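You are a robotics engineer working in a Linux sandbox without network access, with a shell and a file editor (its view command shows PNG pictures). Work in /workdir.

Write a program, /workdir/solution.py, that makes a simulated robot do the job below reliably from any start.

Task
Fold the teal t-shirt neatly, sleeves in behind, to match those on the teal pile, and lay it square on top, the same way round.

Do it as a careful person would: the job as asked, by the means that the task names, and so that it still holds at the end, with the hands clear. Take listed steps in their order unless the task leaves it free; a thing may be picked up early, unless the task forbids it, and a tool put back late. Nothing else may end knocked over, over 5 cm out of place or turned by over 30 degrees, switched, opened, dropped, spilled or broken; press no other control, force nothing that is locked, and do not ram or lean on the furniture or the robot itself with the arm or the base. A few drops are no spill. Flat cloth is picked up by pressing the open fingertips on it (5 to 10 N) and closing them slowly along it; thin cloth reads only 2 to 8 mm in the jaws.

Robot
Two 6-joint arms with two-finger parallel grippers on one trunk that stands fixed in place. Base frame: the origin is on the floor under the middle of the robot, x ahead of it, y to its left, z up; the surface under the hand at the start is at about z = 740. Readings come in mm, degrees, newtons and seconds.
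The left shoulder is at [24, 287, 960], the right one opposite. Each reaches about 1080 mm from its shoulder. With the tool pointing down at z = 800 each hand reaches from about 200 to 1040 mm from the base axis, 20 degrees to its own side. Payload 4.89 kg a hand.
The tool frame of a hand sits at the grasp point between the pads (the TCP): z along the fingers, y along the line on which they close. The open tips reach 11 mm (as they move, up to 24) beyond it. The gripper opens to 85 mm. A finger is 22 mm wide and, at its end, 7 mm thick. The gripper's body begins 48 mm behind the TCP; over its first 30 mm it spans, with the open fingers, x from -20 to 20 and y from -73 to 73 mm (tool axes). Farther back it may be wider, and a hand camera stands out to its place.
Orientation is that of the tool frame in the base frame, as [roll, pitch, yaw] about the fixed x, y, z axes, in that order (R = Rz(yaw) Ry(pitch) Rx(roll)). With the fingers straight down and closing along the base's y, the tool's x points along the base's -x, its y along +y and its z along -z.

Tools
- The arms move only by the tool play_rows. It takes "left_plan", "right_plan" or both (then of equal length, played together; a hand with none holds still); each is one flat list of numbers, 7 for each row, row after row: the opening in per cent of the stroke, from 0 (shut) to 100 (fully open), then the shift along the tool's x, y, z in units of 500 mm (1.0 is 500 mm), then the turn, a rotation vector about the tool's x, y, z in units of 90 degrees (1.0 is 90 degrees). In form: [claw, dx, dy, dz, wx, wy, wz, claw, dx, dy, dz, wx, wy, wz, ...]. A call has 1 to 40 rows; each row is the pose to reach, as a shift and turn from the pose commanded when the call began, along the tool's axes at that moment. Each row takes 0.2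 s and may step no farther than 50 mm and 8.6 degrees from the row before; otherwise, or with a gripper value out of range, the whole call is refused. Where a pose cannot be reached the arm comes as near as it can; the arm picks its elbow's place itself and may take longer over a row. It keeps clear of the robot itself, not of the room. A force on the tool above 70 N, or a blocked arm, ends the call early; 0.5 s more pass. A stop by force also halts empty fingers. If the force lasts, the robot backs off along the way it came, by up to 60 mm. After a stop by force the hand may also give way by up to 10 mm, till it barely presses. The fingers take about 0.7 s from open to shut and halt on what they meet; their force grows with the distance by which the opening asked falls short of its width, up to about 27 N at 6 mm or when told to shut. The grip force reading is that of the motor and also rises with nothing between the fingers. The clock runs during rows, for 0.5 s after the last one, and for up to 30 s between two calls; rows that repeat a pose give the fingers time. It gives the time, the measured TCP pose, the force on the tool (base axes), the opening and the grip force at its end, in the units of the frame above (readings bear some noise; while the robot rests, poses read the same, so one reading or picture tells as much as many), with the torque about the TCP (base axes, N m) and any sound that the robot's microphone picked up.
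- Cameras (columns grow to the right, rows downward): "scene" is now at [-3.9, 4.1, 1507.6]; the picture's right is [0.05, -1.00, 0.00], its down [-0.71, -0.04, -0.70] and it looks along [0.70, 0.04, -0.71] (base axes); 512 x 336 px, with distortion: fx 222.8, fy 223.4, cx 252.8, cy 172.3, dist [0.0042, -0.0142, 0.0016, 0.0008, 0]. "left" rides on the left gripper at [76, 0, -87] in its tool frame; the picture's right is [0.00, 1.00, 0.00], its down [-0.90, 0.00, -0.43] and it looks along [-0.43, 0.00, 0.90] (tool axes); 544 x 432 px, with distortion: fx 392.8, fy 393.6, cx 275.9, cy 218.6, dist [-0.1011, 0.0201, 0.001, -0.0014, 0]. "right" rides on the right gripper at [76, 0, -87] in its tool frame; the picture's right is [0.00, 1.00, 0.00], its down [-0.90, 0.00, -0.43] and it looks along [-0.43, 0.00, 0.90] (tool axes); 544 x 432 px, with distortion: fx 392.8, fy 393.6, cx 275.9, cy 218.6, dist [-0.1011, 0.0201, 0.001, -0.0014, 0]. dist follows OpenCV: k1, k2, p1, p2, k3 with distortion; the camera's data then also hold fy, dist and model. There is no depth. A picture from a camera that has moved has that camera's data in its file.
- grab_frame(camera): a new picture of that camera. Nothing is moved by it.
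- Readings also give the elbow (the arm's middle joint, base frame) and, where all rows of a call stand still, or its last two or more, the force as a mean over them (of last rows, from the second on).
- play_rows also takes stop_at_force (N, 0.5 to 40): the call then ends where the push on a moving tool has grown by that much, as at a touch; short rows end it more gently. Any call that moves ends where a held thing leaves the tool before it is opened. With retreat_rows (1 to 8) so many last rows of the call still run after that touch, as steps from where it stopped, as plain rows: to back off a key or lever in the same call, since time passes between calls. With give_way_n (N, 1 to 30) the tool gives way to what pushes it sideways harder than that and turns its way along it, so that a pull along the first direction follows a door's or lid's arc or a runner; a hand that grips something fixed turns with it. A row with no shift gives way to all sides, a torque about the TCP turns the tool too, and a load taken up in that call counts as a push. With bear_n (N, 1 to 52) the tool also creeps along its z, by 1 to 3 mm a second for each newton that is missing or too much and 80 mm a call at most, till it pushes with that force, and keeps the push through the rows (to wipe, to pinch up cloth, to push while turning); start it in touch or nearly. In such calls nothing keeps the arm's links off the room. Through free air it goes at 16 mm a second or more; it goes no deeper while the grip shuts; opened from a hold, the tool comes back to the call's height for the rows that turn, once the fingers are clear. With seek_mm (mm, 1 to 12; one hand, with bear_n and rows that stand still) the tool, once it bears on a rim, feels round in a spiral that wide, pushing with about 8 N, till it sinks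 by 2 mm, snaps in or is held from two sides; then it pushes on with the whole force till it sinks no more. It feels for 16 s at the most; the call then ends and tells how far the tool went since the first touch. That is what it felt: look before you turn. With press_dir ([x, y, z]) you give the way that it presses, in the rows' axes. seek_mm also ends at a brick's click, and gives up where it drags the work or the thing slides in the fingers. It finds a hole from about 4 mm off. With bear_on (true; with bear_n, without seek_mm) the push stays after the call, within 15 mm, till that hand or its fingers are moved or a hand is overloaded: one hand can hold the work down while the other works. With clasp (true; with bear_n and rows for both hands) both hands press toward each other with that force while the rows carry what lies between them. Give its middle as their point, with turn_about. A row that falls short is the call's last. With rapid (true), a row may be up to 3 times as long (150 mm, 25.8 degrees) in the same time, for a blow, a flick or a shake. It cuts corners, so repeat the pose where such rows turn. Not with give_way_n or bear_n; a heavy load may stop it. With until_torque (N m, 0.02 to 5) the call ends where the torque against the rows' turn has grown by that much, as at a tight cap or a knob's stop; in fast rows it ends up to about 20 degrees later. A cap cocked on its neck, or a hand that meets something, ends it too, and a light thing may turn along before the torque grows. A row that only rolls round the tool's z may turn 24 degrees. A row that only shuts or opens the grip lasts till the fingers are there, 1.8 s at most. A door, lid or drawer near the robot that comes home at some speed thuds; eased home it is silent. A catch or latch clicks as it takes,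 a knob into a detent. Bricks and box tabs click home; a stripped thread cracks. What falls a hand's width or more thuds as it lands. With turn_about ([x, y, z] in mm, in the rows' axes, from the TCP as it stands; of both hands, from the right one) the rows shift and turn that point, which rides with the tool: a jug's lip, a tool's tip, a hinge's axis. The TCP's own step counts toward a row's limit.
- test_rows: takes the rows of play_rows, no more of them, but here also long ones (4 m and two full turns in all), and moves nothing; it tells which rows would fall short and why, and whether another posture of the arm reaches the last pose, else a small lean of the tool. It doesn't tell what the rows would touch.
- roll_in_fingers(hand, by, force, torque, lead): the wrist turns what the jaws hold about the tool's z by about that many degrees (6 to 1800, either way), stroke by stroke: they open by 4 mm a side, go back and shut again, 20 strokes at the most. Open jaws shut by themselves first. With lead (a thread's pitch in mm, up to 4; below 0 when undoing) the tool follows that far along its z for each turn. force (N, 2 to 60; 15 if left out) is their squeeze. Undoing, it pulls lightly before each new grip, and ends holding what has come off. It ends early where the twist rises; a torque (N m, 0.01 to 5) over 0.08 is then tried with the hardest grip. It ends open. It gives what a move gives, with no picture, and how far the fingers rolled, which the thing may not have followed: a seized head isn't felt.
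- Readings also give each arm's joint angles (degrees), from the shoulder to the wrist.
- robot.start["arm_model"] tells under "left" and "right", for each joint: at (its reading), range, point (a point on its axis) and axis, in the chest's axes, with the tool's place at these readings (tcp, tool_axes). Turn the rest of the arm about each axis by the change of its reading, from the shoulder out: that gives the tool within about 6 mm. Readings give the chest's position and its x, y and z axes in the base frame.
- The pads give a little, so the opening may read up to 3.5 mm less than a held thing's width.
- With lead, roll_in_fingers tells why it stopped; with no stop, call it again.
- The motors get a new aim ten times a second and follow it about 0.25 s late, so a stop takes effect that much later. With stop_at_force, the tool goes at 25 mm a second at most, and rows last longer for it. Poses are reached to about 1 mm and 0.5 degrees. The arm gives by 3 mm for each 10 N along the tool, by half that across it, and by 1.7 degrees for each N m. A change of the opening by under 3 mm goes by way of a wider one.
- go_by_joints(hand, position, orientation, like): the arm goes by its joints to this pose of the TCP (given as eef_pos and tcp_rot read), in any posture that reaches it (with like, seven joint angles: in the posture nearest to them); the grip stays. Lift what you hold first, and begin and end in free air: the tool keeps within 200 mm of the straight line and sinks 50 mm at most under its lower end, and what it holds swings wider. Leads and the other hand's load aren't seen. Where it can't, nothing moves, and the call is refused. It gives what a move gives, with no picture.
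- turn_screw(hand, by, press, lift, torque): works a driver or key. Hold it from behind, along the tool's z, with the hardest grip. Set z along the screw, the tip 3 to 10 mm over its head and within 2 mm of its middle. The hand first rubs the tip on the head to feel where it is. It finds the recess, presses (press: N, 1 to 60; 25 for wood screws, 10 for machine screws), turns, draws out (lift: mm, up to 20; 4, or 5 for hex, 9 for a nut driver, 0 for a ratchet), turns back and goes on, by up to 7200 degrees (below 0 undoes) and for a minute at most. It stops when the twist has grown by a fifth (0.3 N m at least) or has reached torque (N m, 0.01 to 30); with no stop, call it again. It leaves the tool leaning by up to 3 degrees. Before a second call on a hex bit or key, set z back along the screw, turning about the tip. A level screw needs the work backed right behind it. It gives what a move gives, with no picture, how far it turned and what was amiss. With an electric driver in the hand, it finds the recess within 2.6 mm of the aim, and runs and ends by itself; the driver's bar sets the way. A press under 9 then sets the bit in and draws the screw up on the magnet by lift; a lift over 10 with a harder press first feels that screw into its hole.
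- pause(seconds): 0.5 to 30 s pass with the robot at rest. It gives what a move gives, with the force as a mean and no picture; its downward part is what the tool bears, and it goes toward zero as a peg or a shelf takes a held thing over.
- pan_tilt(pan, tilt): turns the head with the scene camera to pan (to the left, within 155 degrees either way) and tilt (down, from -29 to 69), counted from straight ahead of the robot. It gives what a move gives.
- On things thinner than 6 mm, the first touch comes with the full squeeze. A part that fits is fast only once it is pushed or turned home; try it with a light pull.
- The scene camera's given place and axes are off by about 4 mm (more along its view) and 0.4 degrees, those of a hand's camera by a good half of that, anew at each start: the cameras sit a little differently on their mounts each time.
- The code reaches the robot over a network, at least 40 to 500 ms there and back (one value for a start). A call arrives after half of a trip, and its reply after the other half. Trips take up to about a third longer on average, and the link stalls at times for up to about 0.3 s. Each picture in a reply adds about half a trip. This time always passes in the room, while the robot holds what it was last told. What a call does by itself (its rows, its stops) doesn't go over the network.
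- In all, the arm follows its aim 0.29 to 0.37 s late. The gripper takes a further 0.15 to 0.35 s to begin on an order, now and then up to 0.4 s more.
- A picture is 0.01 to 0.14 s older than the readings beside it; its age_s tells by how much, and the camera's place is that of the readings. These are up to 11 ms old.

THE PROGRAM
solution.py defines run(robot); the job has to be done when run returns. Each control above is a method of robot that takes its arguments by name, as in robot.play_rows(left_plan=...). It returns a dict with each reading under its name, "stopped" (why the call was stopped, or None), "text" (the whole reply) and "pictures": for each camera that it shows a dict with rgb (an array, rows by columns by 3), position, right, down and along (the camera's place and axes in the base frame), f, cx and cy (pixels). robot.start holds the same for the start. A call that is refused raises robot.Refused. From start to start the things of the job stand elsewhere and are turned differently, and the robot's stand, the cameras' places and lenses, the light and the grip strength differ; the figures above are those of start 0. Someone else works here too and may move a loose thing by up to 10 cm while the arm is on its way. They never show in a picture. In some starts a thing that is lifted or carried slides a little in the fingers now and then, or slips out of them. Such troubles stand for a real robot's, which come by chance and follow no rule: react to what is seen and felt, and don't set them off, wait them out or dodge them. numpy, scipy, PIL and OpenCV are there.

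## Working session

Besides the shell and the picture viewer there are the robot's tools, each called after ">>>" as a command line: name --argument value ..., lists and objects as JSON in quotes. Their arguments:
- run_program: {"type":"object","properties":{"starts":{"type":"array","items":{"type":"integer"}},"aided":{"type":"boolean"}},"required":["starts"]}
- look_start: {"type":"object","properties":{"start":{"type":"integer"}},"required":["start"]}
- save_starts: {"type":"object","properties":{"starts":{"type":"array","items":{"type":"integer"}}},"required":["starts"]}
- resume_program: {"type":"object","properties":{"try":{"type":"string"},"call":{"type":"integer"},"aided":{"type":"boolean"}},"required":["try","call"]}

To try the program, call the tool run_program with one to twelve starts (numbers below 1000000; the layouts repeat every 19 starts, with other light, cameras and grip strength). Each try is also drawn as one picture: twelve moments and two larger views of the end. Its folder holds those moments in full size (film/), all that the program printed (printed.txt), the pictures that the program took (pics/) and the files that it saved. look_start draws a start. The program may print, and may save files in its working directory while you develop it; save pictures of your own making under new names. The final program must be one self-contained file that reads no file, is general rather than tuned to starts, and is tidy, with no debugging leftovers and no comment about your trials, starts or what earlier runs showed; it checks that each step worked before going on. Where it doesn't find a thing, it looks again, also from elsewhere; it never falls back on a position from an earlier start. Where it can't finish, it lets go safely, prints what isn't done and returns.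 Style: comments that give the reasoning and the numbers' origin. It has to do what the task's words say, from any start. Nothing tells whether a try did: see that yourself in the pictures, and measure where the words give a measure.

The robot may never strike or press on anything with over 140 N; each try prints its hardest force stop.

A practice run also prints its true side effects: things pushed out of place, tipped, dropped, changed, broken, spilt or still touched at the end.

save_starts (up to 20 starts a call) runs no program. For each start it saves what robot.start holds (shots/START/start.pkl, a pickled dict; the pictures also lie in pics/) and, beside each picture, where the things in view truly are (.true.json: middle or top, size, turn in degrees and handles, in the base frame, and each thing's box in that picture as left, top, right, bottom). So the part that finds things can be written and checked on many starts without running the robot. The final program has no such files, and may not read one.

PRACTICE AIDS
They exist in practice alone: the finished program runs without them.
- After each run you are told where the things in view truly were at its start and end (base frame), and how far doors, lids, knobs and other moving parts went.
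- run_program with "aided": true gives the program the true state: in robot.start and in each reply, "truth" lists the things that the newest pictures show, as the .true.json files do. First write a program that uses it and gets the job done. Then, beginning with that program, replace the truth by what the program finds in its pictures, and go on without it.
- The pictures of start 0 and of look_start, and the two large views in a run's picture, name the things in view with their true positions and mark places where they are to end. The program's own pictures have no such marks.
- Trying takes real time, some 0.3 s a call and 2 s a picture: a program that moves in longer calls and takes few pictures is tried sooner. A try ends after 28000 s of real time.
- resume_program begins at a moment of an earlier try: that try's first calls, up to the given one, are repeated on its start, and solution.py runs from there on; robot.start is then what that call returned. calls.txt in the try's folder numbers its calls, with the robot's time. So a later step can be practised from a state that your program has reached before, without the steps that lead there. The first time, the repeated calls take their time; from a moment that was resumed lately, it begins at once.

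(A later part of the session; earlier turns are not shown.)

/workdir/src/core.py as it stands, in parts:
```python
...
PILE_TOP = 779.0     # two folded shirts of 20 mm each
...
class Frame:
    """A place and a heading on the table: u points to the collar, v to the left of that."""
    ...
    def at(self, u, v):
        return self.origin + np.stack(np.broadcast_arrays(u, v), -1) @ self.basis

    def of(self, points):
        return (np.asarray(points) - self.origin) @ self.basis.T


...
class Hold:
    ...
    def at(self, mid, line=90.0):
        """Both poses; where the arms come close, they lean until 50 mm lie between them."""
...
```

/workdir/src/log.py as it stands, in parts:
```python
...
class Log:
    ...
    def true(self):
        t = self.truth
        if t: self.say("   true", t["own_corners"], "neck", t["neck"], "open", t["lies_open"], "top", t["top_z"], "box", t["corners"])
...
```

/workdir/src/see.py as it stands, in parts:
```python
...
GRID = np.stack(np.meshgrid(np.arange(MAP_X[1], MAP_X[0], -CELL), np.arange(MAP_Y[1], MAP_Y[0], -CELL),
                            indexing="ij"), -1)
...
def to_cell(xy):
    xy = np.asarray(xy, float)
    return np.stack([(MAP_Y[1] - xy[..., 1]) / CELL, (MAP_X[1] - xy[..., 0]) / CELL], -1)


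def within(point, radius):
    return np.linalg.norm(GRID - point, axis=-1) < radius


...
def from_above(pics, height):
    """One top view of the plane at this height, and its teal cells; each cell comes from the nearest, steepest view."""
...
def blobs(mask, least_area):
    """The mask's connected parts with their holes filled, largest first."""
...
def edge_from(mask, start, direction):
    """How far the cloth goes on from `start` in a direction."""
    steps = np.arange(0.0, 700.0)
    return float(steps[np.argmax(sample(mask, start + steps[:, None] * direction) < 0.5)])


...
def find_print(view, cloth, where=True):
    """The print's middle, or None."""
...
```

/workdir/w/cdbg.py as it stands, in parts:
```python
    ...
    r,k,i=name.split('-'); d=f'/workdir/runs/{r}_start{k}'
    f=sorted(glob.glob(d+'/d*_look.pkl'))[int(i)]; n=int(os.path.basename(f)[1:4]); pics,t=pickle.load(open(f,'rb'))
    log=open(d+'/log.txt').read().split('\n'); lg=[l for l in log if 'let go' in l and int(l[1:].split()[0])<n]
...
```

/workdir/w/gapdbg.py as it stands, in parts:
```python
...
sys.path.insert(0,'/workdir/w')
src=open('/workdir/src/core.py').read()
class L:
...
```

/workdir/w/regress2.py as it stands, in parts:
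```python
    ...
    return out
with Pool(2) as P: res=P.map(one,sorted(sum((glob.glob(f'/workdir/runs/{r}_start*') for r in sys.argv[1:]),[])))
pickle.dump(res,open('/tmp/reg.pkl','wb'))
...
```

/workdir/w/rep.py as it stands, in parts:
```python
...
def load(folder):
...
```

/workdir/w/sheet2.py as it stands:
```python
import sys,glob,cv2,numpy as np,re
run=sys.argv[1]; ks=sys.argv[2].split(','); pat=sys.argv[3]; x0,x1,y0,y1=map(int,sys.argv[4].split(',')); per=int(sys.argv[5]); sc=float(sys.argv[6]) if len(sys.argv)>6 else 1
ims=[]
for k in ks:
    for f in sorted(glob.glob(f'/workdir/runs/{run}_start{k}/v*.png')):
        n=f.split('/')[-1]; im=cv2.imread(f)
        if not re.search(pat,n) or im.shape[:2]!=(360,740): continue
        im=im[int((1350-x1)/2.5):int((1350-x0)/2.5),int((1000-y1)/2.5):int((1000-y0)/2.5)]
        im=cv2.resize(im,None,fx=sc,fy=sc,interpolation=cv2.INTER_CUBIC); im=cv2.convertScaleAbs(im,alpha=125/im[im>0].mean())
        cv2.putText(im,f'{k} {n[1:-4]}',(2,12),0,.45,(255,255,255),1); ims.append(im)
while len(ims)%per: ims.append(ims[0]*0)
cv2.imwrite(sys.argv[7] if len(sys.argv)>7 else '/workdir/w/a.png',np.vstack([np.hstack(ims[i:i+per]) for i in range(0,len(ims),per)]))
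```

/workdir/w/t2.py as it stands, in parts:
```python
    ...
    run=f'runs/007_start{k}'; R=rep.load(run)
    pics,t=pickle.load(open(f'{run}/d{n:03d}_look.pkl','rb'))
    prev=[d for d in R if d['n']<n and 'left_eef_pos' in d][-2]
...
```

View /workdir/w/a.png

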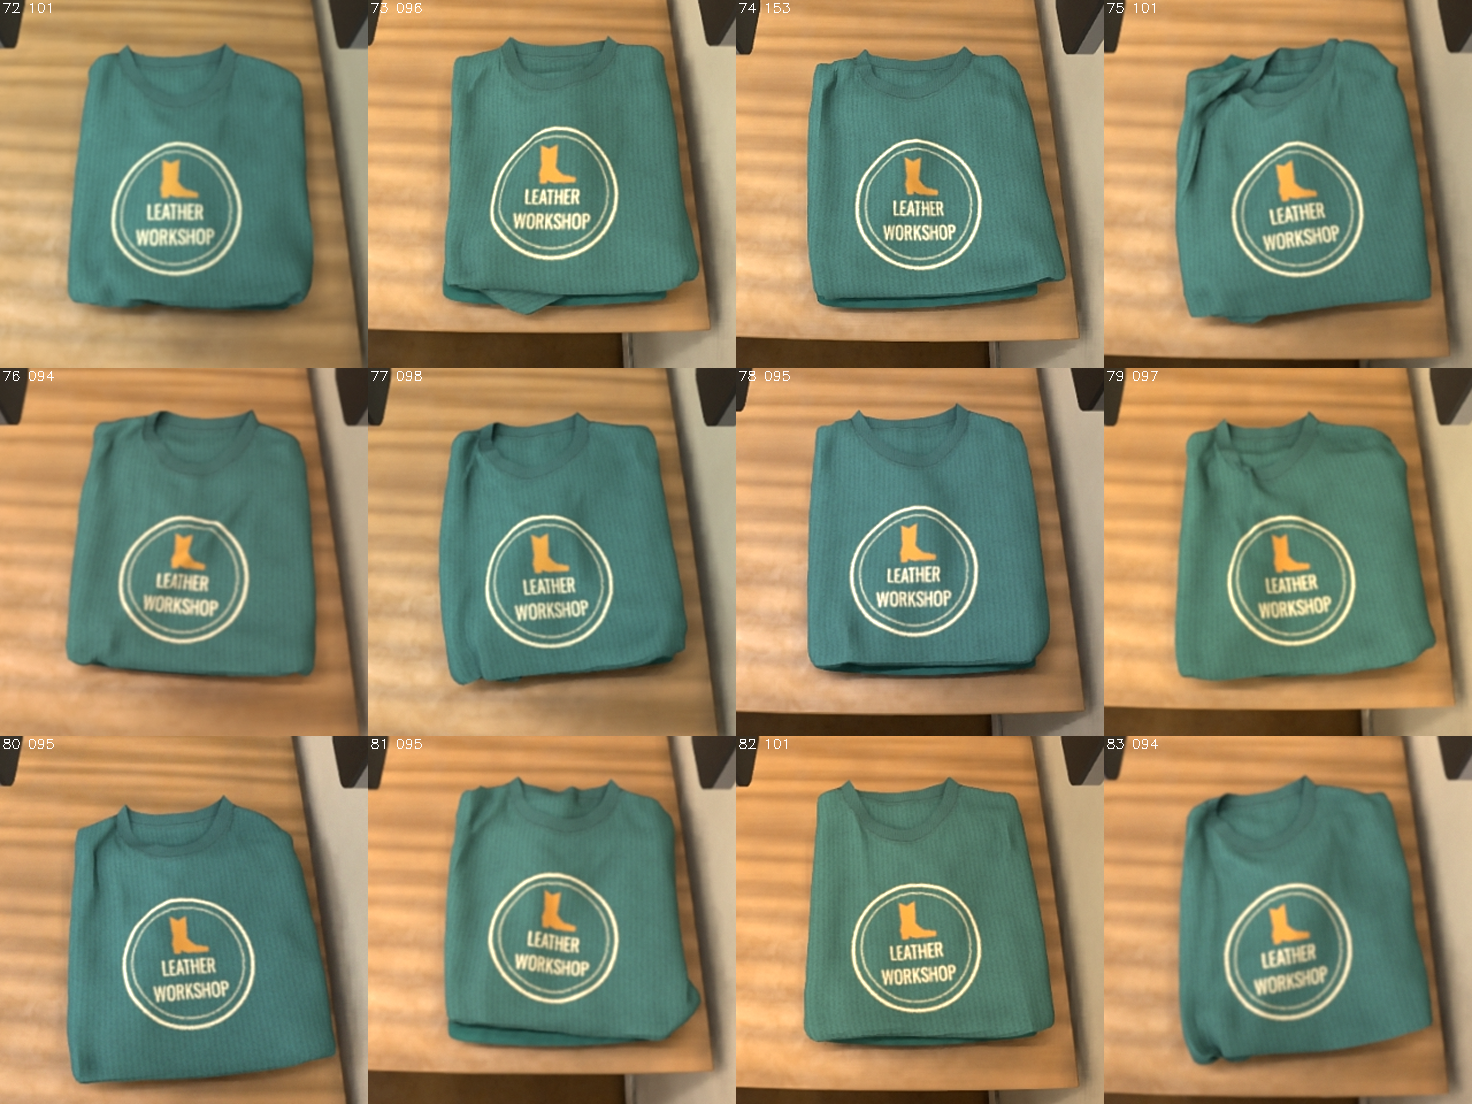

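```bash
cd /workdir; grep -vE "stopped: stopped in row . \((left|right) hand\): the force" runs/016_start74/log.txt | sed -n 14,62p | cut -c1-330; python3 w/sheet2.py 016 73,75,79 "flat|half|side|top" 520,1130,-480,520 4 0.98
```

```text
[27 t=60 r=952] pinch {'left': array([999.8, 472.3, 762.4,  53.8,   9.4,  12.9]), 'right': array([651.9,  43.2, 760.2,  25.9,   0. ,   0. ])}
[29 t=70 r=1041]   shut [(array([1003.2,  476. ,  749. ]), 4.4, 11.6), (array([650.5,  43.3, 747.1]), 6.3, 13.6)]
[30 t=72 r=1066]   again [('left', 3.6, 37.7), ('right', 5.3, 37.7)]
[32 t=81 r=1266]   taut 741
[33 t=81 r=1269]   hang 452.0 492.0 0.0
[33 t=81 r=1269]   kind corner toward
[34 t=87 r=1365]   let go [(array([629.6, 567.6, 772.7]), 3.4, 37.7), (array([ 629.5, -167.4,  776.2]), 4.1, 38.3)]
[38 t=92 r=1432]   ring 0.54
[38 t=92 r=1432] pinch {'left': array([962.5, 217.3, 761.5,  16.9,   7.7,   2.3]), 'right': array([ 613.8, -169.3,  760.2,   55.5,    0. ,    0. ])}
[40 t=101 r=1509]   shut [(array([964.8, 218.4, 747.4]), 3.9, 10.0), (array([ 614.5, -168. ,  746.4]), 4.6, 37.5)]
[41 t=103 r=1531]   again [('left', 3.1, 37.7)]
[43 t=111 r=1636]   taut 606
[44 t=111 r=1639]   hang 588.0 640.0 0.57
[44 t=111 r=1639]   kind seam away
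[45 t=117 r=1721]   let go [(array([1021.5,  402.5,  775.5]), 3.1, 37.9), (array([1020.5, -201.4,  775.1]), 4.6, 37.9)]
[49 t=122 r=1749]   ring 1.0
[49 t=122 r=1749] shape [828.6 225. ] 99.0 640.0 426.0 244.0 -195.0
[49 t=122 r=1749] pinch {'left': array([ 662.6, -207.7,  762.7,   51.6,  -12.4,  -15.7]), 'right': array([1053.7, -133.7,  762.5,   29.3,   34.9,   19.6])}
[49 t=122 r=1749]   gap 25
[50 t=126 r=1752] SHORT left [ 666.  -203.4  777.7   51.6  -12.4  -15.7] [ 683.  -175.2  867.8   50.8  -12.5  -15.2] ['left hand out of reach, approached as far as the arm can: row 14 (row 14: the arm would meet the other arm; short by 10.0 mm and 1.0 degrees)']
[50 t=126 r=1752] SETBACK the left hand fell short
[50 t=126 r=1752]   let go [(array([ 678.7, -180.4,  849. ]), 49.7, 0.0), (array([1002.1, -156.7,  830.9]), 50.3, 0.0)]
[50 t=126 r=1752]   gap 24
[53 t=135 r=1761] pile (array([ 799.8, -584.9]), 2.0)
[57 t=140 r=1768]   ring 1.0
[57 t=140 r=1768] shape [830.  225.4] 99.0 641.0 426.0 247.0 -192.0
[57 t=140 r=1768] pinch {'left': array([ 664.4, -203.8,  763. ,   51.3,  -17.5,  -21.9]), 'right': array([1054.7, -135. ,  762.5,   25.7,   36. ,   17.4])}
[57 t=140 r=1768]   gap 25
[58 t=145 r=1772] SHORT left [ 669.1 -197.9  777.1   51.3  -17.5  -21.9] [ 677.8 -184.2  804.6   51.2  -17.4  -21.4] ['right hand out of reach, approached as far as the arm can: row 16 (row 16: the arm would meet the other arm; short by 26.0 mm and 0.0 degrees)']
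[58 t=145 r=1772] SETBACK the left hand fell short
[58 t=145 r=1772]   let go [(array([ 672. , -191.4,  786.9]), 49.9, 0.1), (array([1023.3, -147.7,  804.7]), 50.4, 0.1)]
[61 t=154 r=1781] pile (array([ 800.1, -584.6]), 2.1)
[65 t=159 r=1787]   ring 1.0
[65 t=159 r=1787] shape [829.6 225.5] 98.0 641.0 427.0 245.0 -194.0
[65 t=159 r=1788] pinch {'left': array([ 662.4, -206.3,  762.7,   51.5,  -12.5,  -15.6]), 'right': array([1054.4, -134.2,  762.5,   28.3,   35.2,   19. ])}
[65 t=159 r=1788]   gap 23
[66 t=164 r=1792] SHORT left [ 665.8 -202.   777.7   51.5  -12.5  -15.6] [ 687.8 -169.8  872.    51.   -12.   -15.4] ['left hand out of reach, approached as far as the arm can: row 15 (row 15: the arm would meet the other arm; short by 7.0 mm and 1.0 degrees)']
[66 t=164 r=1792] SETBACK the left hand fell short
[66 t=164 r=1792]   let go [(array([ 683.7, -175.1,  853.1]), 50.3, 0.0), (array([1001.1, -157.2,  828.5]), 50.0, 0.1)]
[66 t=164 r=1792]   gap 20
[69 t=174 r=1802] pile (array([ 799.9, -585.1]), 1.9)
[73 t=177 r=1808]   ring 1.0
[73 t=177 r=1808] shape [829.6 225.2] 98.0 640.0 426.0 243.0 -196.0
[73 t=177 r=1808] pinch {'left': array([ 662.3, -207.5,  762.7,   51.1,  -12.6,  -15.6]), 'right': array([1054.9, -134.8,  762.5,   28.4,   35.2,   19. ])}
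[73 t=177 r=1808]   gap 23
[74 t=183 r=1812] SHORT left [ 665.8 -203.3  777.7   51.1  -12.6  -15.6] [ 684.7 -173.6  870.8   50.1  -12.4  -15.3] ['left hand out of reach, approached as far as the arm can: row 15 (row 15: the arm would meet the other arm; short by 8.0 mm and 1.0 degrees)']
[74 t=183 r=1812] SETBACK the left hand fell short
[74 t=183 r=1812]   let go [(array([ 680.4, -178.8,  852. ]), 50.3, 0.0), (array([1001.4, -159.9,  831.9]), 50.0, 0.0)]
[74 t=183 r=1812]   gap 23
```

View /workdir/w/a.png

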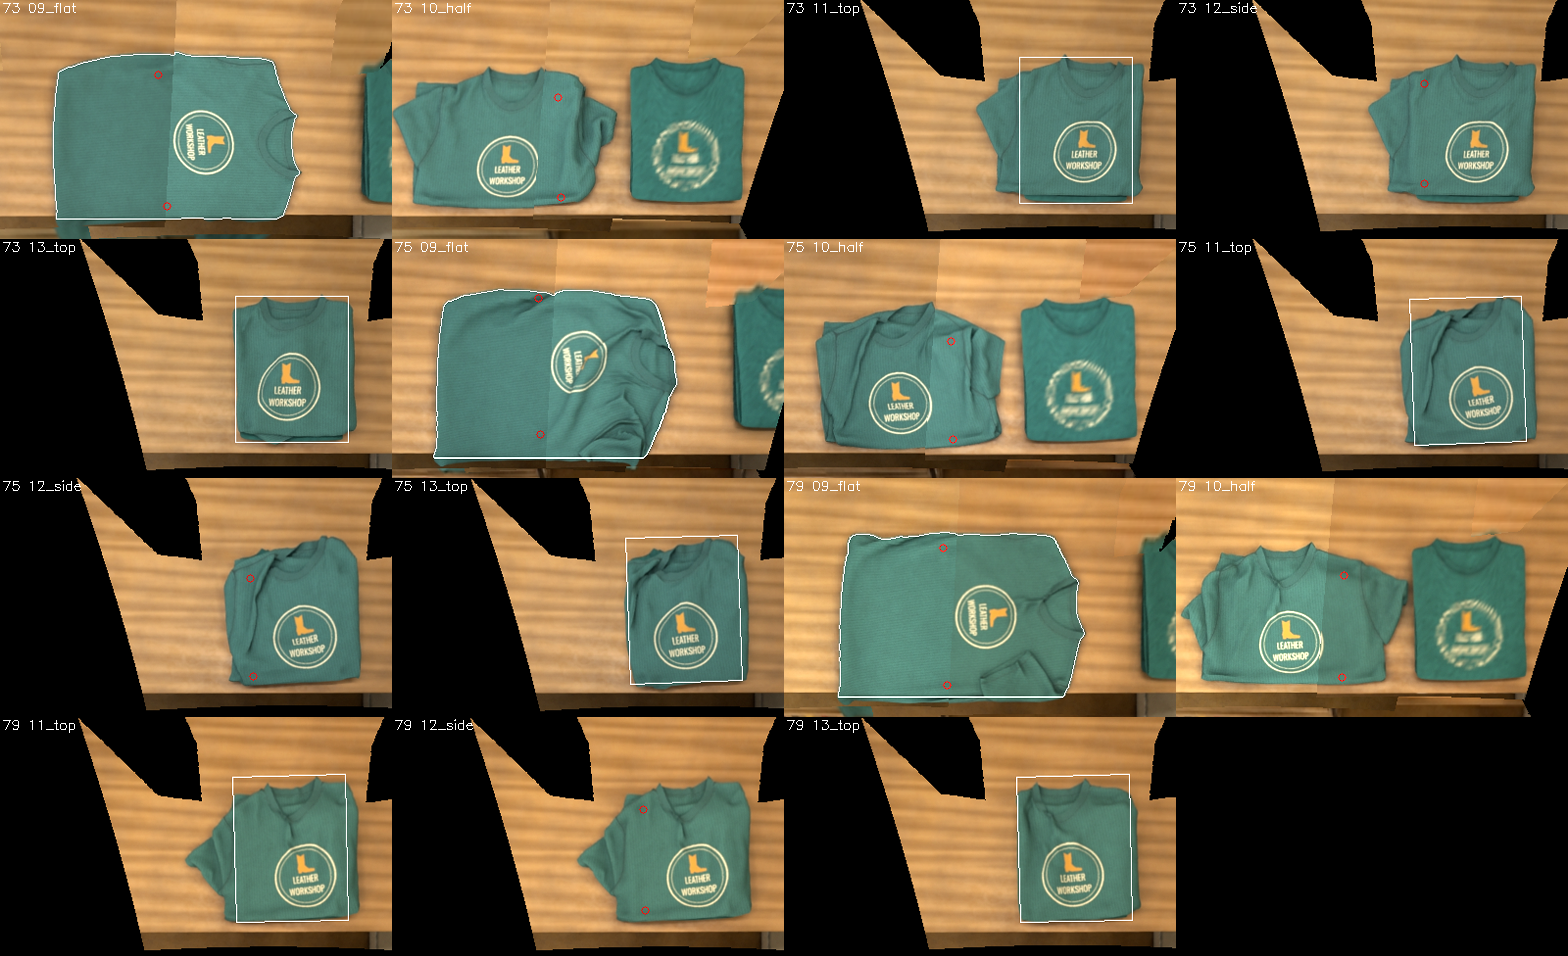

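```bash
cd /workdir; python3 w/gapstat.py | grep -v "015_"; grep -E "shut|again|thin|let go" runs/016_start73/log.txt | tail -8 | cut -c1-170;  grep -E "shut|again|thin|let go" runs/016_start75/log.txt | tail -7 | cut -c1-170; ls runs/016_start74/film; sed -n 63,75p runs/016_start74/log.txt | cut -c1-250
```

```text
(24, 'body0/2', 'w20/5', '016_start74', 50, 'MEET')
(26, 'w34/6', 'w20/5', '016_start74', 58, 'MEET')
(20, 'body0/2', 'w20/5', '016_start74', 66, 'MEET')
(23, 'body0/2', 'w20/5', '016_start74', 74, 'MEET')
('w1', 'w2') 3 [35, 36, 39]
('w2', 'w2') 75 [21, 22, 23, 23, 23, 23, 23, 24, 24, 25, 25, 26, 26, 28]
('elbow', 'w2') 61 [-3, 20, 21, 31, 32, 33, 33, 37, 38, 40, 40, 40, 41, 42]
('w3', 'elbow') 2 [54, 54]
('elbow', 'w3') 7 [43, 43, 45, 46, 48, 49, 50]
('fore', 'w3') 3 [45, 45, 46]
('w3', 'w2') 130 [22, 23, 24, 26, 27, 28, 28, 28, 29, 30, 30, 32, 32, 33]
('w2', 'elbow') 24 [21, 23, 24, 25, 26, 28, 29, 30, 30, 31, 32, 32, 32, 35]
('elbow', 'w1') 3 [43, 46, 47]
[70 t=176 r=2107]   shut [(array([634.8,  86.2, 750.2]), 3.2, 19.3), (array([892.1,  96.9, 751.3]), 7.4, 18.1)]
[72 t=184 r=2249]   let go [(array([ 645.7, -368.6,  808.2]), 3.2, 19.7), (array([ 908. , -369.8,  807.1]), 7.4, 18.0)]
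[77 t=199 r=2426]   shut [(array([ 662.1, -112.3,  787.6]), 6.0, 6.3), (array([ 922.2, -113.1,  788.1]), 3.9, 19.4)]
[78 t=201 r=2460]   again [('left', 3.6, 19.9)]
[78 t=201 r=2460]   thin right 29
[81 t=210 r=2647]   shut [(array([ 890.4, -114.5,  788. ]), 6.5, 5.2)]
[82 t=211 r=2674]   again [('right', 4.1, 20.3)]
[84 t=218 r=2799]   let go [(array([659.9, -99.7, 807.4]), 3.6, 19.9), (array([890.4, -99.1, 807.2]), 4.1, 20.2)]
[77 t=187 r=2417]   let go [(array([ 640.6, -375.1,  808.6]), 4.3, 21.4), (array([ 898.8, -367.1,  807.6]), 6.7, 15.0)]
[82 t=203 r=2582]   shut [(array([ 623.3, -129. ,  787.2]), 5.3, 5.0), (array([ 873.7, -117.9,  787.4]), 5.1, 4.8)]
[83 t=204 r=2619]   again [('left', 2.9, 21.7), ('right', 3.4, 22.2)]
[83 t=204 r=2619]   thin right 22
[86 t=213 r=2833]   shut [(array([ 844.8, -119.9,  789. ]), 6.8, 6.2)]
[87 t=214 r=2870]   again [('right', 5.1, 21.8)]
[89 t=221 r=3009]   let go [(array([ 621. , -105.7,  808.7]), 2.9, 21.6), (array([847.7, -98.8, 806. ]), 5.1, 21.7)]
00_0s.png
01_28s.png
02_49s.png
03_72s.png
04_92s.png
05_122s.png
06_150s.png
07_196s.png
08_226s.png
09_301s.png
10_347s.png
11_393s.png
[74 t=183 r=1812] SHORT left [ 665.8 -203.3  777.7   51.1  -12.6  -15.6] [ 684.7 -173.6  870.8   50.1  -12.4  -15.3] ['left hand out of reach, approached as far as the arm can: row 15 (row 15: the arm would meet the other arm; short by 8.0 mm and 1.0
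[74 t=183 r=1812] SETBACK the left hand fell short
[74 t=183 r=1812]   let go [(array([ 680.4, -178.8,  852. ]), 50.3, 0.0), (array([1001.4, -159.9,  831.9]), 50.0, 0.0)]
[74 t=183 r=1812]   gap 23
[77 t=192 r=1822] pile (array([ 799.3, -585.1]), 1.8)
[81 t=196 r=1827]   ring 1.0
[81 t=196 r=1827] shape [829.9 226.1] 99.0 642.0 428.0 246.0 -193.0
[81 t=196 r=1827] pinch {'left': array([ 666. , -203.1,  760.2,   50.4,   -0. ,   -0. ]), 'right': array([1054. , -136.7,  762.1, -139.9,   33.6,   28.4])}
[82 t=202 r=1841]   gap 24
[83 t=206 r=1899]   shut [(array([ 663.3, -203.4,  746.5]), 3.6, 37.6), (array([1070. , -126.4,  752.4]), 4.0, 37.9)]
[83 t=206 r=1899]   gap 22
[85 t=214 r=2013] stopped: stopped in row 1 (left hand): the force on the tool changed by as much as was asked; the commanded pose now li
[85 t=214 r=2013]   taut 432
```

```bash
cd /workdir; cat > w/tuck.py <<'E'
import glob,re,numpy as np,sys
array=np.array
for run in sorted(glob.glob('/workdir/runs/01[4-9]_start*')):
    L=open(run+'/log.txt').read().split('\n')
    tops=[i for i,l in enumerate(L) if '  top [' in l]
    if len(tops)<2: continue
    i0,i1=tops[-2],tops[-1]
    shape=[l for l in L[:i0] if 'shape [' in l][-1].split(']')[-1].split(); half=[l for l in L[:i0] if 'half [' in l][-1].split(']')[-1].split()
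    ih=[i for i,l in enumerate(L[:i0]) if 'half [' in l][-1]
    def seq(a,b):
        s=[]
        for l in L[a:b]:
            if ' shut ' in l: s.append('S'+' '.join(f'{w}/{f:.0f}' for _,w,f in eval(l.split('shut')[1])))
            if ' again ' in l: s.append('A'+' '.join(f'{h[0]}{w}/{f:.0f}' for h,w,f in eval(l.split('again')[1])))
            if 'let go' in l: s.append('G'+' '.join(f'{w}' for _,w,f in eval(l.split('let go')[1])))
        return ' | '.join(s)
    print(run[-6:],'hem',shape[2],'fold',half[1],'over',round(float(shape[2])-2*float(half[1])),'top',L[i0].split('top')[1].split('{')[0],'\n      R:',seq(ih,i0),'\n      L:',seq(i0,i1))
E
python3 w/tuck.py
```

```text
tart48 hem 390.0 fold 119.0 over 152 top  [-70.5 -15. ]  
      R: S5.3/40 7.3/15 | G5.3 6.8 
      L: S2.9/13 5.1/40 | Al2.4/39 | G2.4 4.4
tart49 hem 383.0 fold 107.0 over 169 top  [-77.2 -29.8]  
      R: S5.0/21 3.1/33 | G4.9 3.1 
      L: S4.0/34 4.5/34 | G4.0 4.0
tart51 hem 391.0 fold 109.0 over 173 top  [-64.4 -15.9]  
      R: S3.2/26 7.2/13 | Ar6.1/21 | G3.2 6.0 
      L: S3.7/26 5.4/6 | Ar3.6/26 | G3.7 3.6
tart52 hem 381.0 fold 101.0 over 179 top  [-63.6 -31.9]  
      R: S5.8/7 7.8/26 | Al4.9/27 | G4.5 7.1 
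      L: S3.6/27 4.5/27 | G3.1 4.5
tart53 hem 411.0 fold 104.0 over 203 top  [-61.2 -32. ]  
      R: S6.9/11 6.4/13 | Al6.3/11 r5.4/15 | Al6.1/17 | G5.7 5.4 
      L: S4.8/6 6.7/9 | Al3.1/24 r5.5/15 | G3.1 5.5
tart54 hem 395.0 fold 114.0 over 167 top  [-54.3 -20.1]  
      R: S5.2/29 4.9/28 | G5.2 4.9 
      L: S4.5/40 3.3/40 | G4.4 3.3
tart55 hem 403.0 fold 107.0 over 189 top  [-61.7 -29.9]  
      R: S6.1/10 6.5/13 | Al5.0/32 r5.7/32 | G5.0 4.3 
      L: S6.4/9 5.9/7 | Al4.6/33 r4.4/31 | G4.2 3.8
tart57 hem 403.0 fold 109.0 over 185 top  [-57.8 -12.4]  
      R: S4.2/9 4.9/6 | Al3.2/29 r3.2/28 | G3.2 3.2 
      L: S4.5/7 3.6/11 | Al3.1/29 r3.1/30 | G3.1 3.1
tart59 hem 390.0 fold 104.0 over 182 top  [-63.9 -31.5]  
      R: S3.5/31 4.5/31 | G3.5 4.0 
      L: S5.0/7 6.2/13 | Al3.2/31 r5.0/30 | G3.2 4.8
tart60 hem 434.0 fold 105.0 over 224 top  [-68.6 -28.3]  
      R: S3.1/8 7.6/11 | Al2.2/27 r5.2/27 | G2.2 4.9 
      L: S5.8/4 6.4/7 | Al3.9/27 r4.5/17 | G3.9 4.5
tart62 hem 422.0 fold 107.0 over 208 top  [-52.4 -25.3]  
      R: S4.3/11 4.7/40 | Al4.1/40 | G3.5 4.4 
      L: S3.4/39 6.7/11 | Ar4.8/24 | G3.4 4.5
tart63 hem 383.0 fold 104.0 over 175 top  [-61.1 -31. ]  
      R: S4.0/11 6.8/15 | Al3.2/29 | G3.2 6.8 
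      L: S6.0/7 4.4/29 | Al3.3/29 | G3.3 3.9
tart65 hem 418.0 fold 113.0 over 192 top  [-50.5 -29.1]  
      R: S4.7/25 9.0/12 | Ar7.1/22 | G4.1 6.7 
      L: S6.1/7 6.8/7 | Al4.7/25 r4.3/25 | S7.1/10 | Ar4.6/25 | G4.5 4.6
tart69 hem 465.0 fold 111.0 over 243 top  [-61.4 -25.8]  
      R: S4.5/34 6.4/14 | Ar6.1/25 | G3.7 5.9 
      L: S7.1/12 6.9/8 | Al4.9/34 r5.2/33 | G4.4 5.0
tart70 hem 392.0 fold 106.0 over 180 top  [-64.3 -30.4]  
      R: S2.2/30 5.3/18 | G2.2 5.0 
      L: S5.1/30 4.8/30 | G5.1 4.8
tart72 hem 421.0 fold 105.0 over 211 top  [-71.7 -31.1]  
      R: S6.1/16 6.5/11 | Ar4.7/39 | G5.1 4.7 
      L: S4.3/7 5.8/10 | Al3.3/39 r4.8/38 | G3.3 4.2
tart73 hem 386.0 fold 102.0 over 182 top  [-54.8 -24.2]  
      R: S3.2/19 7.4/18 | G3.2 7.4 
      L: S6.0/6 3.9/19 | Al3.6/20 | S6.5/5 | Ar4.1/20 | G3.6 4.1
tart74 hem 434.0 fold 103.0 over 228 top  [-59.1 -37.4]  
      R: S3.1/37 6.9/5 | Ar4.3/37 | S4.5/38 | G3.1 4.5 
      L: S3.2/38 4.6/13 | Ar3.6/38 | S4.3/38 | G3.2 4.3
tart75 hem 367.0 fold 114.0 over 139 top  [-71.2 -30.8]  
      R: S4.9/22 8.1/12 | Ar7.3/16 | G4.3 6.7 
      L: S5.3/5 5.1/5 | Al2.9/22 r3.4/22 | S6.8/6 | Ar5.1/22 | G2.9 5.1
tart76 hem 392.0 fold 112.0 over 168 top  [-69.4 -36.6]  
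      R: S3.6/33 8.5/32 | G3.1 7.7 
      L: S3.6/10 6.5/18 | Al2.9/32 | G2.9 6.5
tart77 hem 382.0 fold 103.0 over 176 top  [-77.7 -36.5]  
      R: S5.6/8 4.7/35 | Al3.4/34 | G3.3 4.3 
      L: S7.0/6 4.3/35 | Al3.5/34 | S7.0/8 | Ar4.6/35 | G3.5 4.6
tart78 hem 403.0 fold 107.0 over 189 top  [-61.1 -33.5]  
      R: S3.8/10 6.0/13 | Al2.9/35 r4.9/35 | G2.9 4.9 
      L: S5.2/6 7.3/10 | Al3.2/34 r5.0/34 | G3.2 5.0
tart79 hem 373.0 fold 105.0 over 163 top  [-71.2 -36.2]  
      R: S4.4/44 6.9/18 | G4.1 6.5 
      L: S6.3/7 4.3/44 | Al3.7/44 | S7.1/8 | Ar4.4/44 | G3.7 4.4
tart80 hem 386.0 fold 124.0 over 138 top  [-64.3 -26.9]  
      R: S4.1/28 7.5/18 | G4.1 7.5 
      L: S6.6/8 6.1/8 | Al3.5/27 r4.9/28 | G3.5 4.9
tart81 hem 384.0 fold 108.0 over 168 top  [-58.5 -17.6]  
      R: S2.5/15 6.0/22 | G2.2 5.1 
      L: S4.5/13 4.2/43 | Al2.9/43 | S4.6/43 | G2.9 4.3
tart82 hem 386.0 fold 107.0 over 172 top  [-68.  -34.4]  
      R: S4.7/27 4.2/8 | Ar3.2/26 | S8.1/4 | Ar4.7/27 | G4.7 4.5 
      L: S6.7/11 7.4/11 | Al5.6/18 r6.0/18 | G5.6 5.4
tart83 hem 386.0 fold 111.0 over 164 top  [-77.2 -41.4]  
      R: S5.3/19 7.0/21 | G5.0 6.7 
      L: S4.4/26 5.9/10 | Ar4.7/26 | G4.4 4.7
```

```bash
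cd /workdir; cat > w/crease.py <<'E'
import glob,re,numpy as np,sys,cv2,os
class L:
    def __getattr__(s,k): return lambda *a,**k:None
LOG=L(); exec(open('/workdir/src/core.py').read()+open('/workdir/src/see.py').read())
def crease(view,frame):
    grey=cv2.GaussianBlur(view[...,1].astype('f4'),(0,0),0.6)
    dark=1-grey/np.maximum(cv2.morphologyEx(grey,cv2.MORPH_CLOSE,np.ones((9,9),'u1')),1)
    u,v=np.moveaxis(frame.of(GRID),-1,0)
    zone=(np.abs(v)<140)&(u>-85)&(u<195)&(np.hypot(u,v)>100)&(np.hypot(u-238,v)>112)
    return (dark[zone]>0.2).mean()*100,dark,zone
ims=[]
for run in sorted(glob.glob('/workdir/runs/01[4-9]_start*')):
    Ls=open(run+'/log.txt').read().split('\n')
    fl=sorted(glob.glob(run+'/d*_look.pkl'))
    import pickle
    out=[]
    for kind in ('shape','half'):
        ls=[l for l in Ls if f'] {kind} [' in l]
        if not ls: break
        l=ls[-1]; n=int(l[1:].split()[0]); f=run+f'/d{n:03d}_look.pkl'
        if not os.path.exists(f): break
        pics=pickle.load(open(f,'rb'))[0]; view,cloth=from_above(pics,748 if kind=='shape' else 752)
        o=[float(x) for x in l.split('[')[2].split(']')[0].split()]; yaw=float(l.split(']')[-1].split()[0]); fr=Frame(o,yaw)
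        s,dark,zone=crease(view,fr)
        uu,vv=np.meshgrid(np.arange(260,-120,-2.5),np.arange(190,-190,-2.5),indexing='ij'); c=to_cell(fr.at(uu,vv)).astype('f4')
        vw=view.copy(); vw[(dark>0.2)&zone]=(255,0,0)
        im=cv2.remap(vw,c[...,0],c[...,1],cv2.INTER_LINEAR)[...,::-1]; im=cv2.convertScaleAbs(im,alpha=110/im.mean())
        cv2.putText(im,f'{run[-2:]} {s:.1f}',(2,12),0,.45,(255,255,255),1); out.append(im)
    if len(out)==2: ims.append(np.hstack(out))
per=5
while len(ims)%per: ims.append(ims[0]*0)
cv2.imwrite('/workdir/w/a.png',np.vstack([np.hstack(ims[i:i+per]) for i in range(0,len(ims),per)]))
E
python3 w/crease.py
```

```text
(no output)
```

View /workdir/w/a.png

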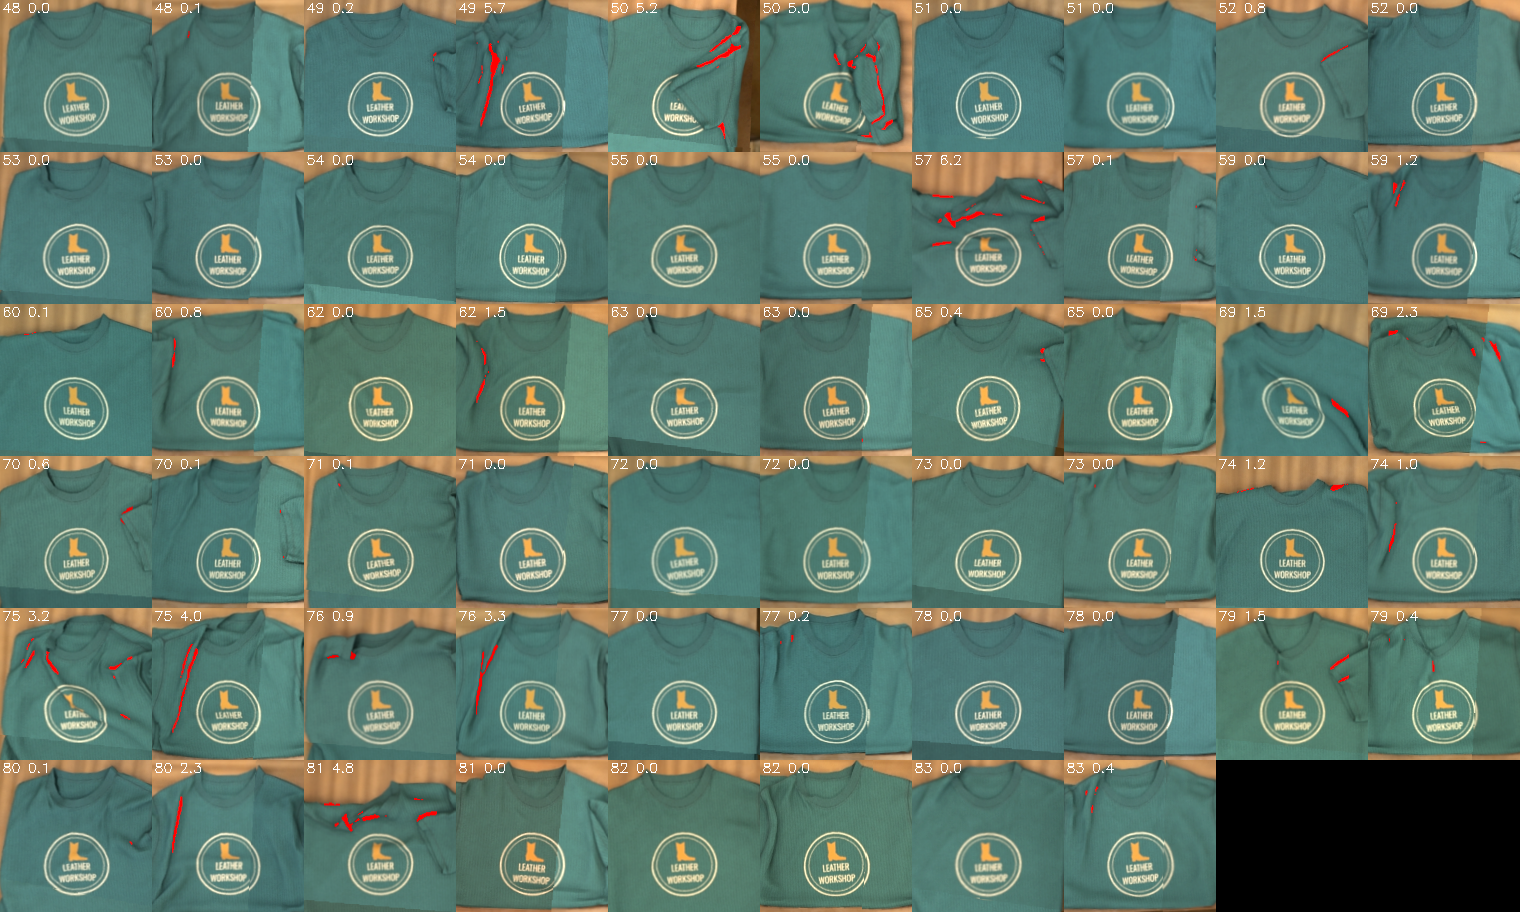

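```bash
cd /workdir; python3 - <<'E'
import glob,pickle,numpy as np
for f in sorted(glob.glob('runs/01[0-3]_start*/d*_over.pkl')):
    t=pickle.load(open(f,'rb'))[1]
    if t and t['centre'][2]>780 and t['centre'][1]<-400: print(f[5:],t['centre'],np.mean(t['corners'],0).round(),t.get('size'),t['neck'],t['lies_open'],t['top_z'])
print(t)
E
python3 -c "
import json;print(json.dumps(json.load(open('/workdir/shots/0/pics/000_scene.true.json')))[:1800])"
```

```text
013_start37/d091_over.pkl [814.0, -505.0, 794.0] [ 822. -493.  794.] None [1000.0, -456.0, 781.0] 0.29 830.0
013_start39/d093_over.pkl [828.0, -483.0, 796.0] [ 851. -499.  792.] None [1024.0, -469.0, 781.0] 0.3 836.0
013_start40/d094_over.pkl [812.0, -596.0, 794.0] [ 822. -596.  794.] None [1000.0, -573.0, 781.0] 0.3 824.0
013_start44/d090_over.pkl [802.0, -507.0, 794.0] [ 811. -504.  797.] None [993.0, -469.0, 781.0] 0.3 827.0
013_start45/d095_over.pkl [798.0, -494.0, 797.0] [ 820. -496.  794.] None [1006.0, -456.0, 782.0] 0.29 836.0
013_start46/d091_over.pkl [832.0, -502.0, 794.0] [ 842. -498.  798.] None [1028.0, -483.0, 781.0] 0.3 831.0
013_start47/d090_over.pkl [822.0, -498.0, 794.0] [ 834. -490.  799.] None [1014.0, -487.0, 781.0] 0.29 828.0
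{'name': 'teal t-shirt', 'centre': [822.0, -498.0, 794.0], 'corners': [[994.0, -360.0, 798.0], [669.0, -366.0, 802.0], [676.0, -621.0, 804.0], [998.0, -615.0, 792.0]], 'top_z': 828.0, 'own_corners': [[838.0, -332.0, 777.0], [942.0, -590.0, 794.0], [876.0, -481.0, 794.0], [868.0, -390.0, 791.0]], 'lies_open': 0.29, 'neck': [1014.0, -487.0, 781.0]}
{"time_s": 0.0, "things": [{"name": "teal t-shirt", "centre": [858.0, -53.0, 761.0], "corners": [[866.0, 184.0, 752.0], [816.0, 191.0, 760.0], [788.0, -263.0, 758.0], [931.0, -272.0, 742.0]], "top_z": 817.0, "own_corners": [[750.0, -203.0, 742.0], [793.0, -244.0, 742.0], [943.0, -48.0, 786.0], [806.0, -109.0, 767.0]], "lies_open": 0.24, "neck": [834.0, 120.0, 767.0], "box": [221, 141, 317, 175]}, {"name": "folded teal t-shirt", "centre": [861.0, -474.0, 769.0], "size": [286.0, 372.0, 20.0], "yaw": -93.0, "tilt": 0, "foot_top_z": [760.0, 779.0], "box": [324, 137, 395, 186]}, {"name": "folded teal t-shirt", "centre": [878.0, -487.0, 749.0], "size": [286.0, 372.0, 20.0], "yaw": -96.0, "tilt": 0, "foot_top_z": [736.0, 762.0], "box": [326, 155, 392, 188]}]}
```

View /workdir/runs/016_start80/film.png

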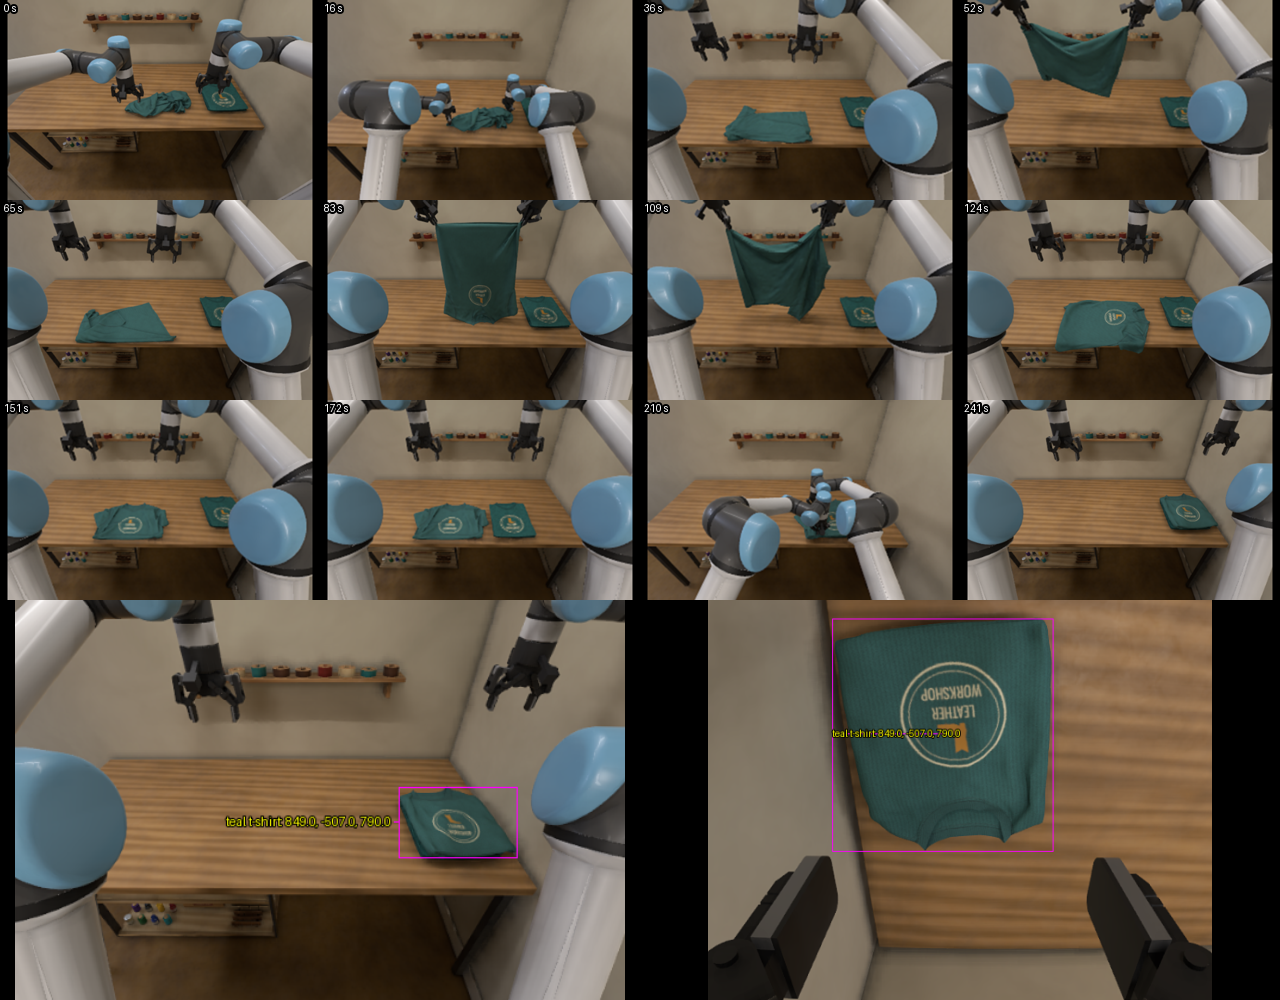

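```bash
cd /workdir; cat > w/final.py <<'E'
import glob,re,numpy as np,sys,cv2,os,pickle
class L:
    def __getattr__(s,k): return lambda *a,**k:None
LOG=L(); exec(open('/workdir/src/core.py').read()+open('/workdir/src/see.py').read())
rows=[];ims=[]
for run in sorted(sum((glob.glob(f'/workdir/runs/{r}_start*') for r in sys.argv[1:]),[])):
    Ls=open(run+'/log.txt').read().split('\n')
    tops=[l for l in Ls if '  top [' in l]
    if len(tops)<2: continue
    m=re.search(r'array\(\[(.*?)\]\), (.*?)\)',[l for l in Ls if '] pile (' in l][-1]); pile=Frame(eval('['+m[1]+']'),float(m[2]))
    out=[]
    for l in tops[-2:]:
        n=int(l[1:].split()[0]); pics=pickle.load(open(run+f'/d{n:03d}_over.pkl','rb'))[0]
        view,cloth=from_above(pics,PILE_TOP+14); mid=find_print(view,cloth); mask=blobs(cloth&within(pile.origin,330),0)[0]
        f=Frame(mid,pile.yaw)
        out.append([*pile.of(mid),*[edge_from(mask,f.at(u,0),s*f.basis[1]) for s in (1,-1) for u in (-70,40,160)],*[edge_from(mask,f.at(0,v),-f.basis[0]) for v in (90,-90)],*[edge_from(mask,f.at(0,v),f.basis[0]) for v in (100,0,-100)]])
    print(run[-2:],np.round(out[0])[[0,1,5,6,7]].astype(int),np.round(out[1]).astype(int)); rows.append(out[1])
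    uu,vv=np.meshgrid(np.arange(240,-240,-2.),np.arange(200,-200,-2.),indexing='ij'); c=to_cell(pile.at(uu,vv)).astype('f4')
    im=cv2.remap(view,c[...,0],c[...,1],cv2.INTER_LINEAR)[...,::-1]; im=cv2.convertScaleAbs(im,alpha=120/im.mean()); cv2.rectangle(im,(28,27),(171,213),(255,255,255),1); cv2.putText(im,run[-2:],(2,12),0,.45,(255,255,255),1); ims.append(im)
print('u v | left -70 40 160 | right | near L R | far L M R'); print(np.median(rows,0).round(), np.std(rows,0).round())
per=6
while len(ims)%per: ims.append(ims[0]*0)
cv2.imwrite('/workdir/w/a.png',cv2.resize(np.vstack([np.hstack(ims[i:i+per]) for i in range(0,len(ims),per)]),None,fx=1.25,fy=1.25))
E
python3 w/final.py 016
```

```text
72 [-72 -31 132 133 143] [-68  15 127 134 136 167 166 168 121 113 223 224 227]
73 [-55 -24 139 142 144] [-48   7 134 136 144 170 165 162 133 136 210 215 223]
74 [-59 -37 130 129 129] [-58  10 134 142 137 170 164 157 123 125 214 208 214]
75 [-71 -31 137 138 140] [-70  -2 143 152 143 156 162 156 125 118 209 235 245]
76 [-69 -37 129 131 136] [-69   4 135 142 140 160 162 162 112 112 227 233 230]
77 [-78 -37 131 123 127] [-71  16 127 139 132 164 163 164 116 109 221 228 224]
78 [-61 -33 133 130 131] [-58  14 128 137 140 163 164 163 122 125 222 223 231]
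79 [-71 -36 134 129 137] [-67   7 141 141 136 170 167 168 118 115 223 221 221]
80 [-64 -27 141 145 145] [-60   2 146 149 147 173 172 159 134 131 215 216 220]
81 [-59 -18 147 143 148] [-52  10 133 138 137 173 163 171 129 129 219 211 217]
82 [-68 -34 128 129 130] [-66  11 134 136 136 162 160 153 114 115 240 224 228]
83 [-77 -41 130 130 130] [-71   9 134 136 133 166 163 161 122 115 222 235 231]
u v | left -70 40 160 | right | near L R | far L M R
[-67.  10. 134. 138. 137. 166. 164. 162. 122. 116. 222. 224. 226.] [7. 5. 6. 5. 4. 5. 3. 5. 7. 8. 8. 9. 8.]
```

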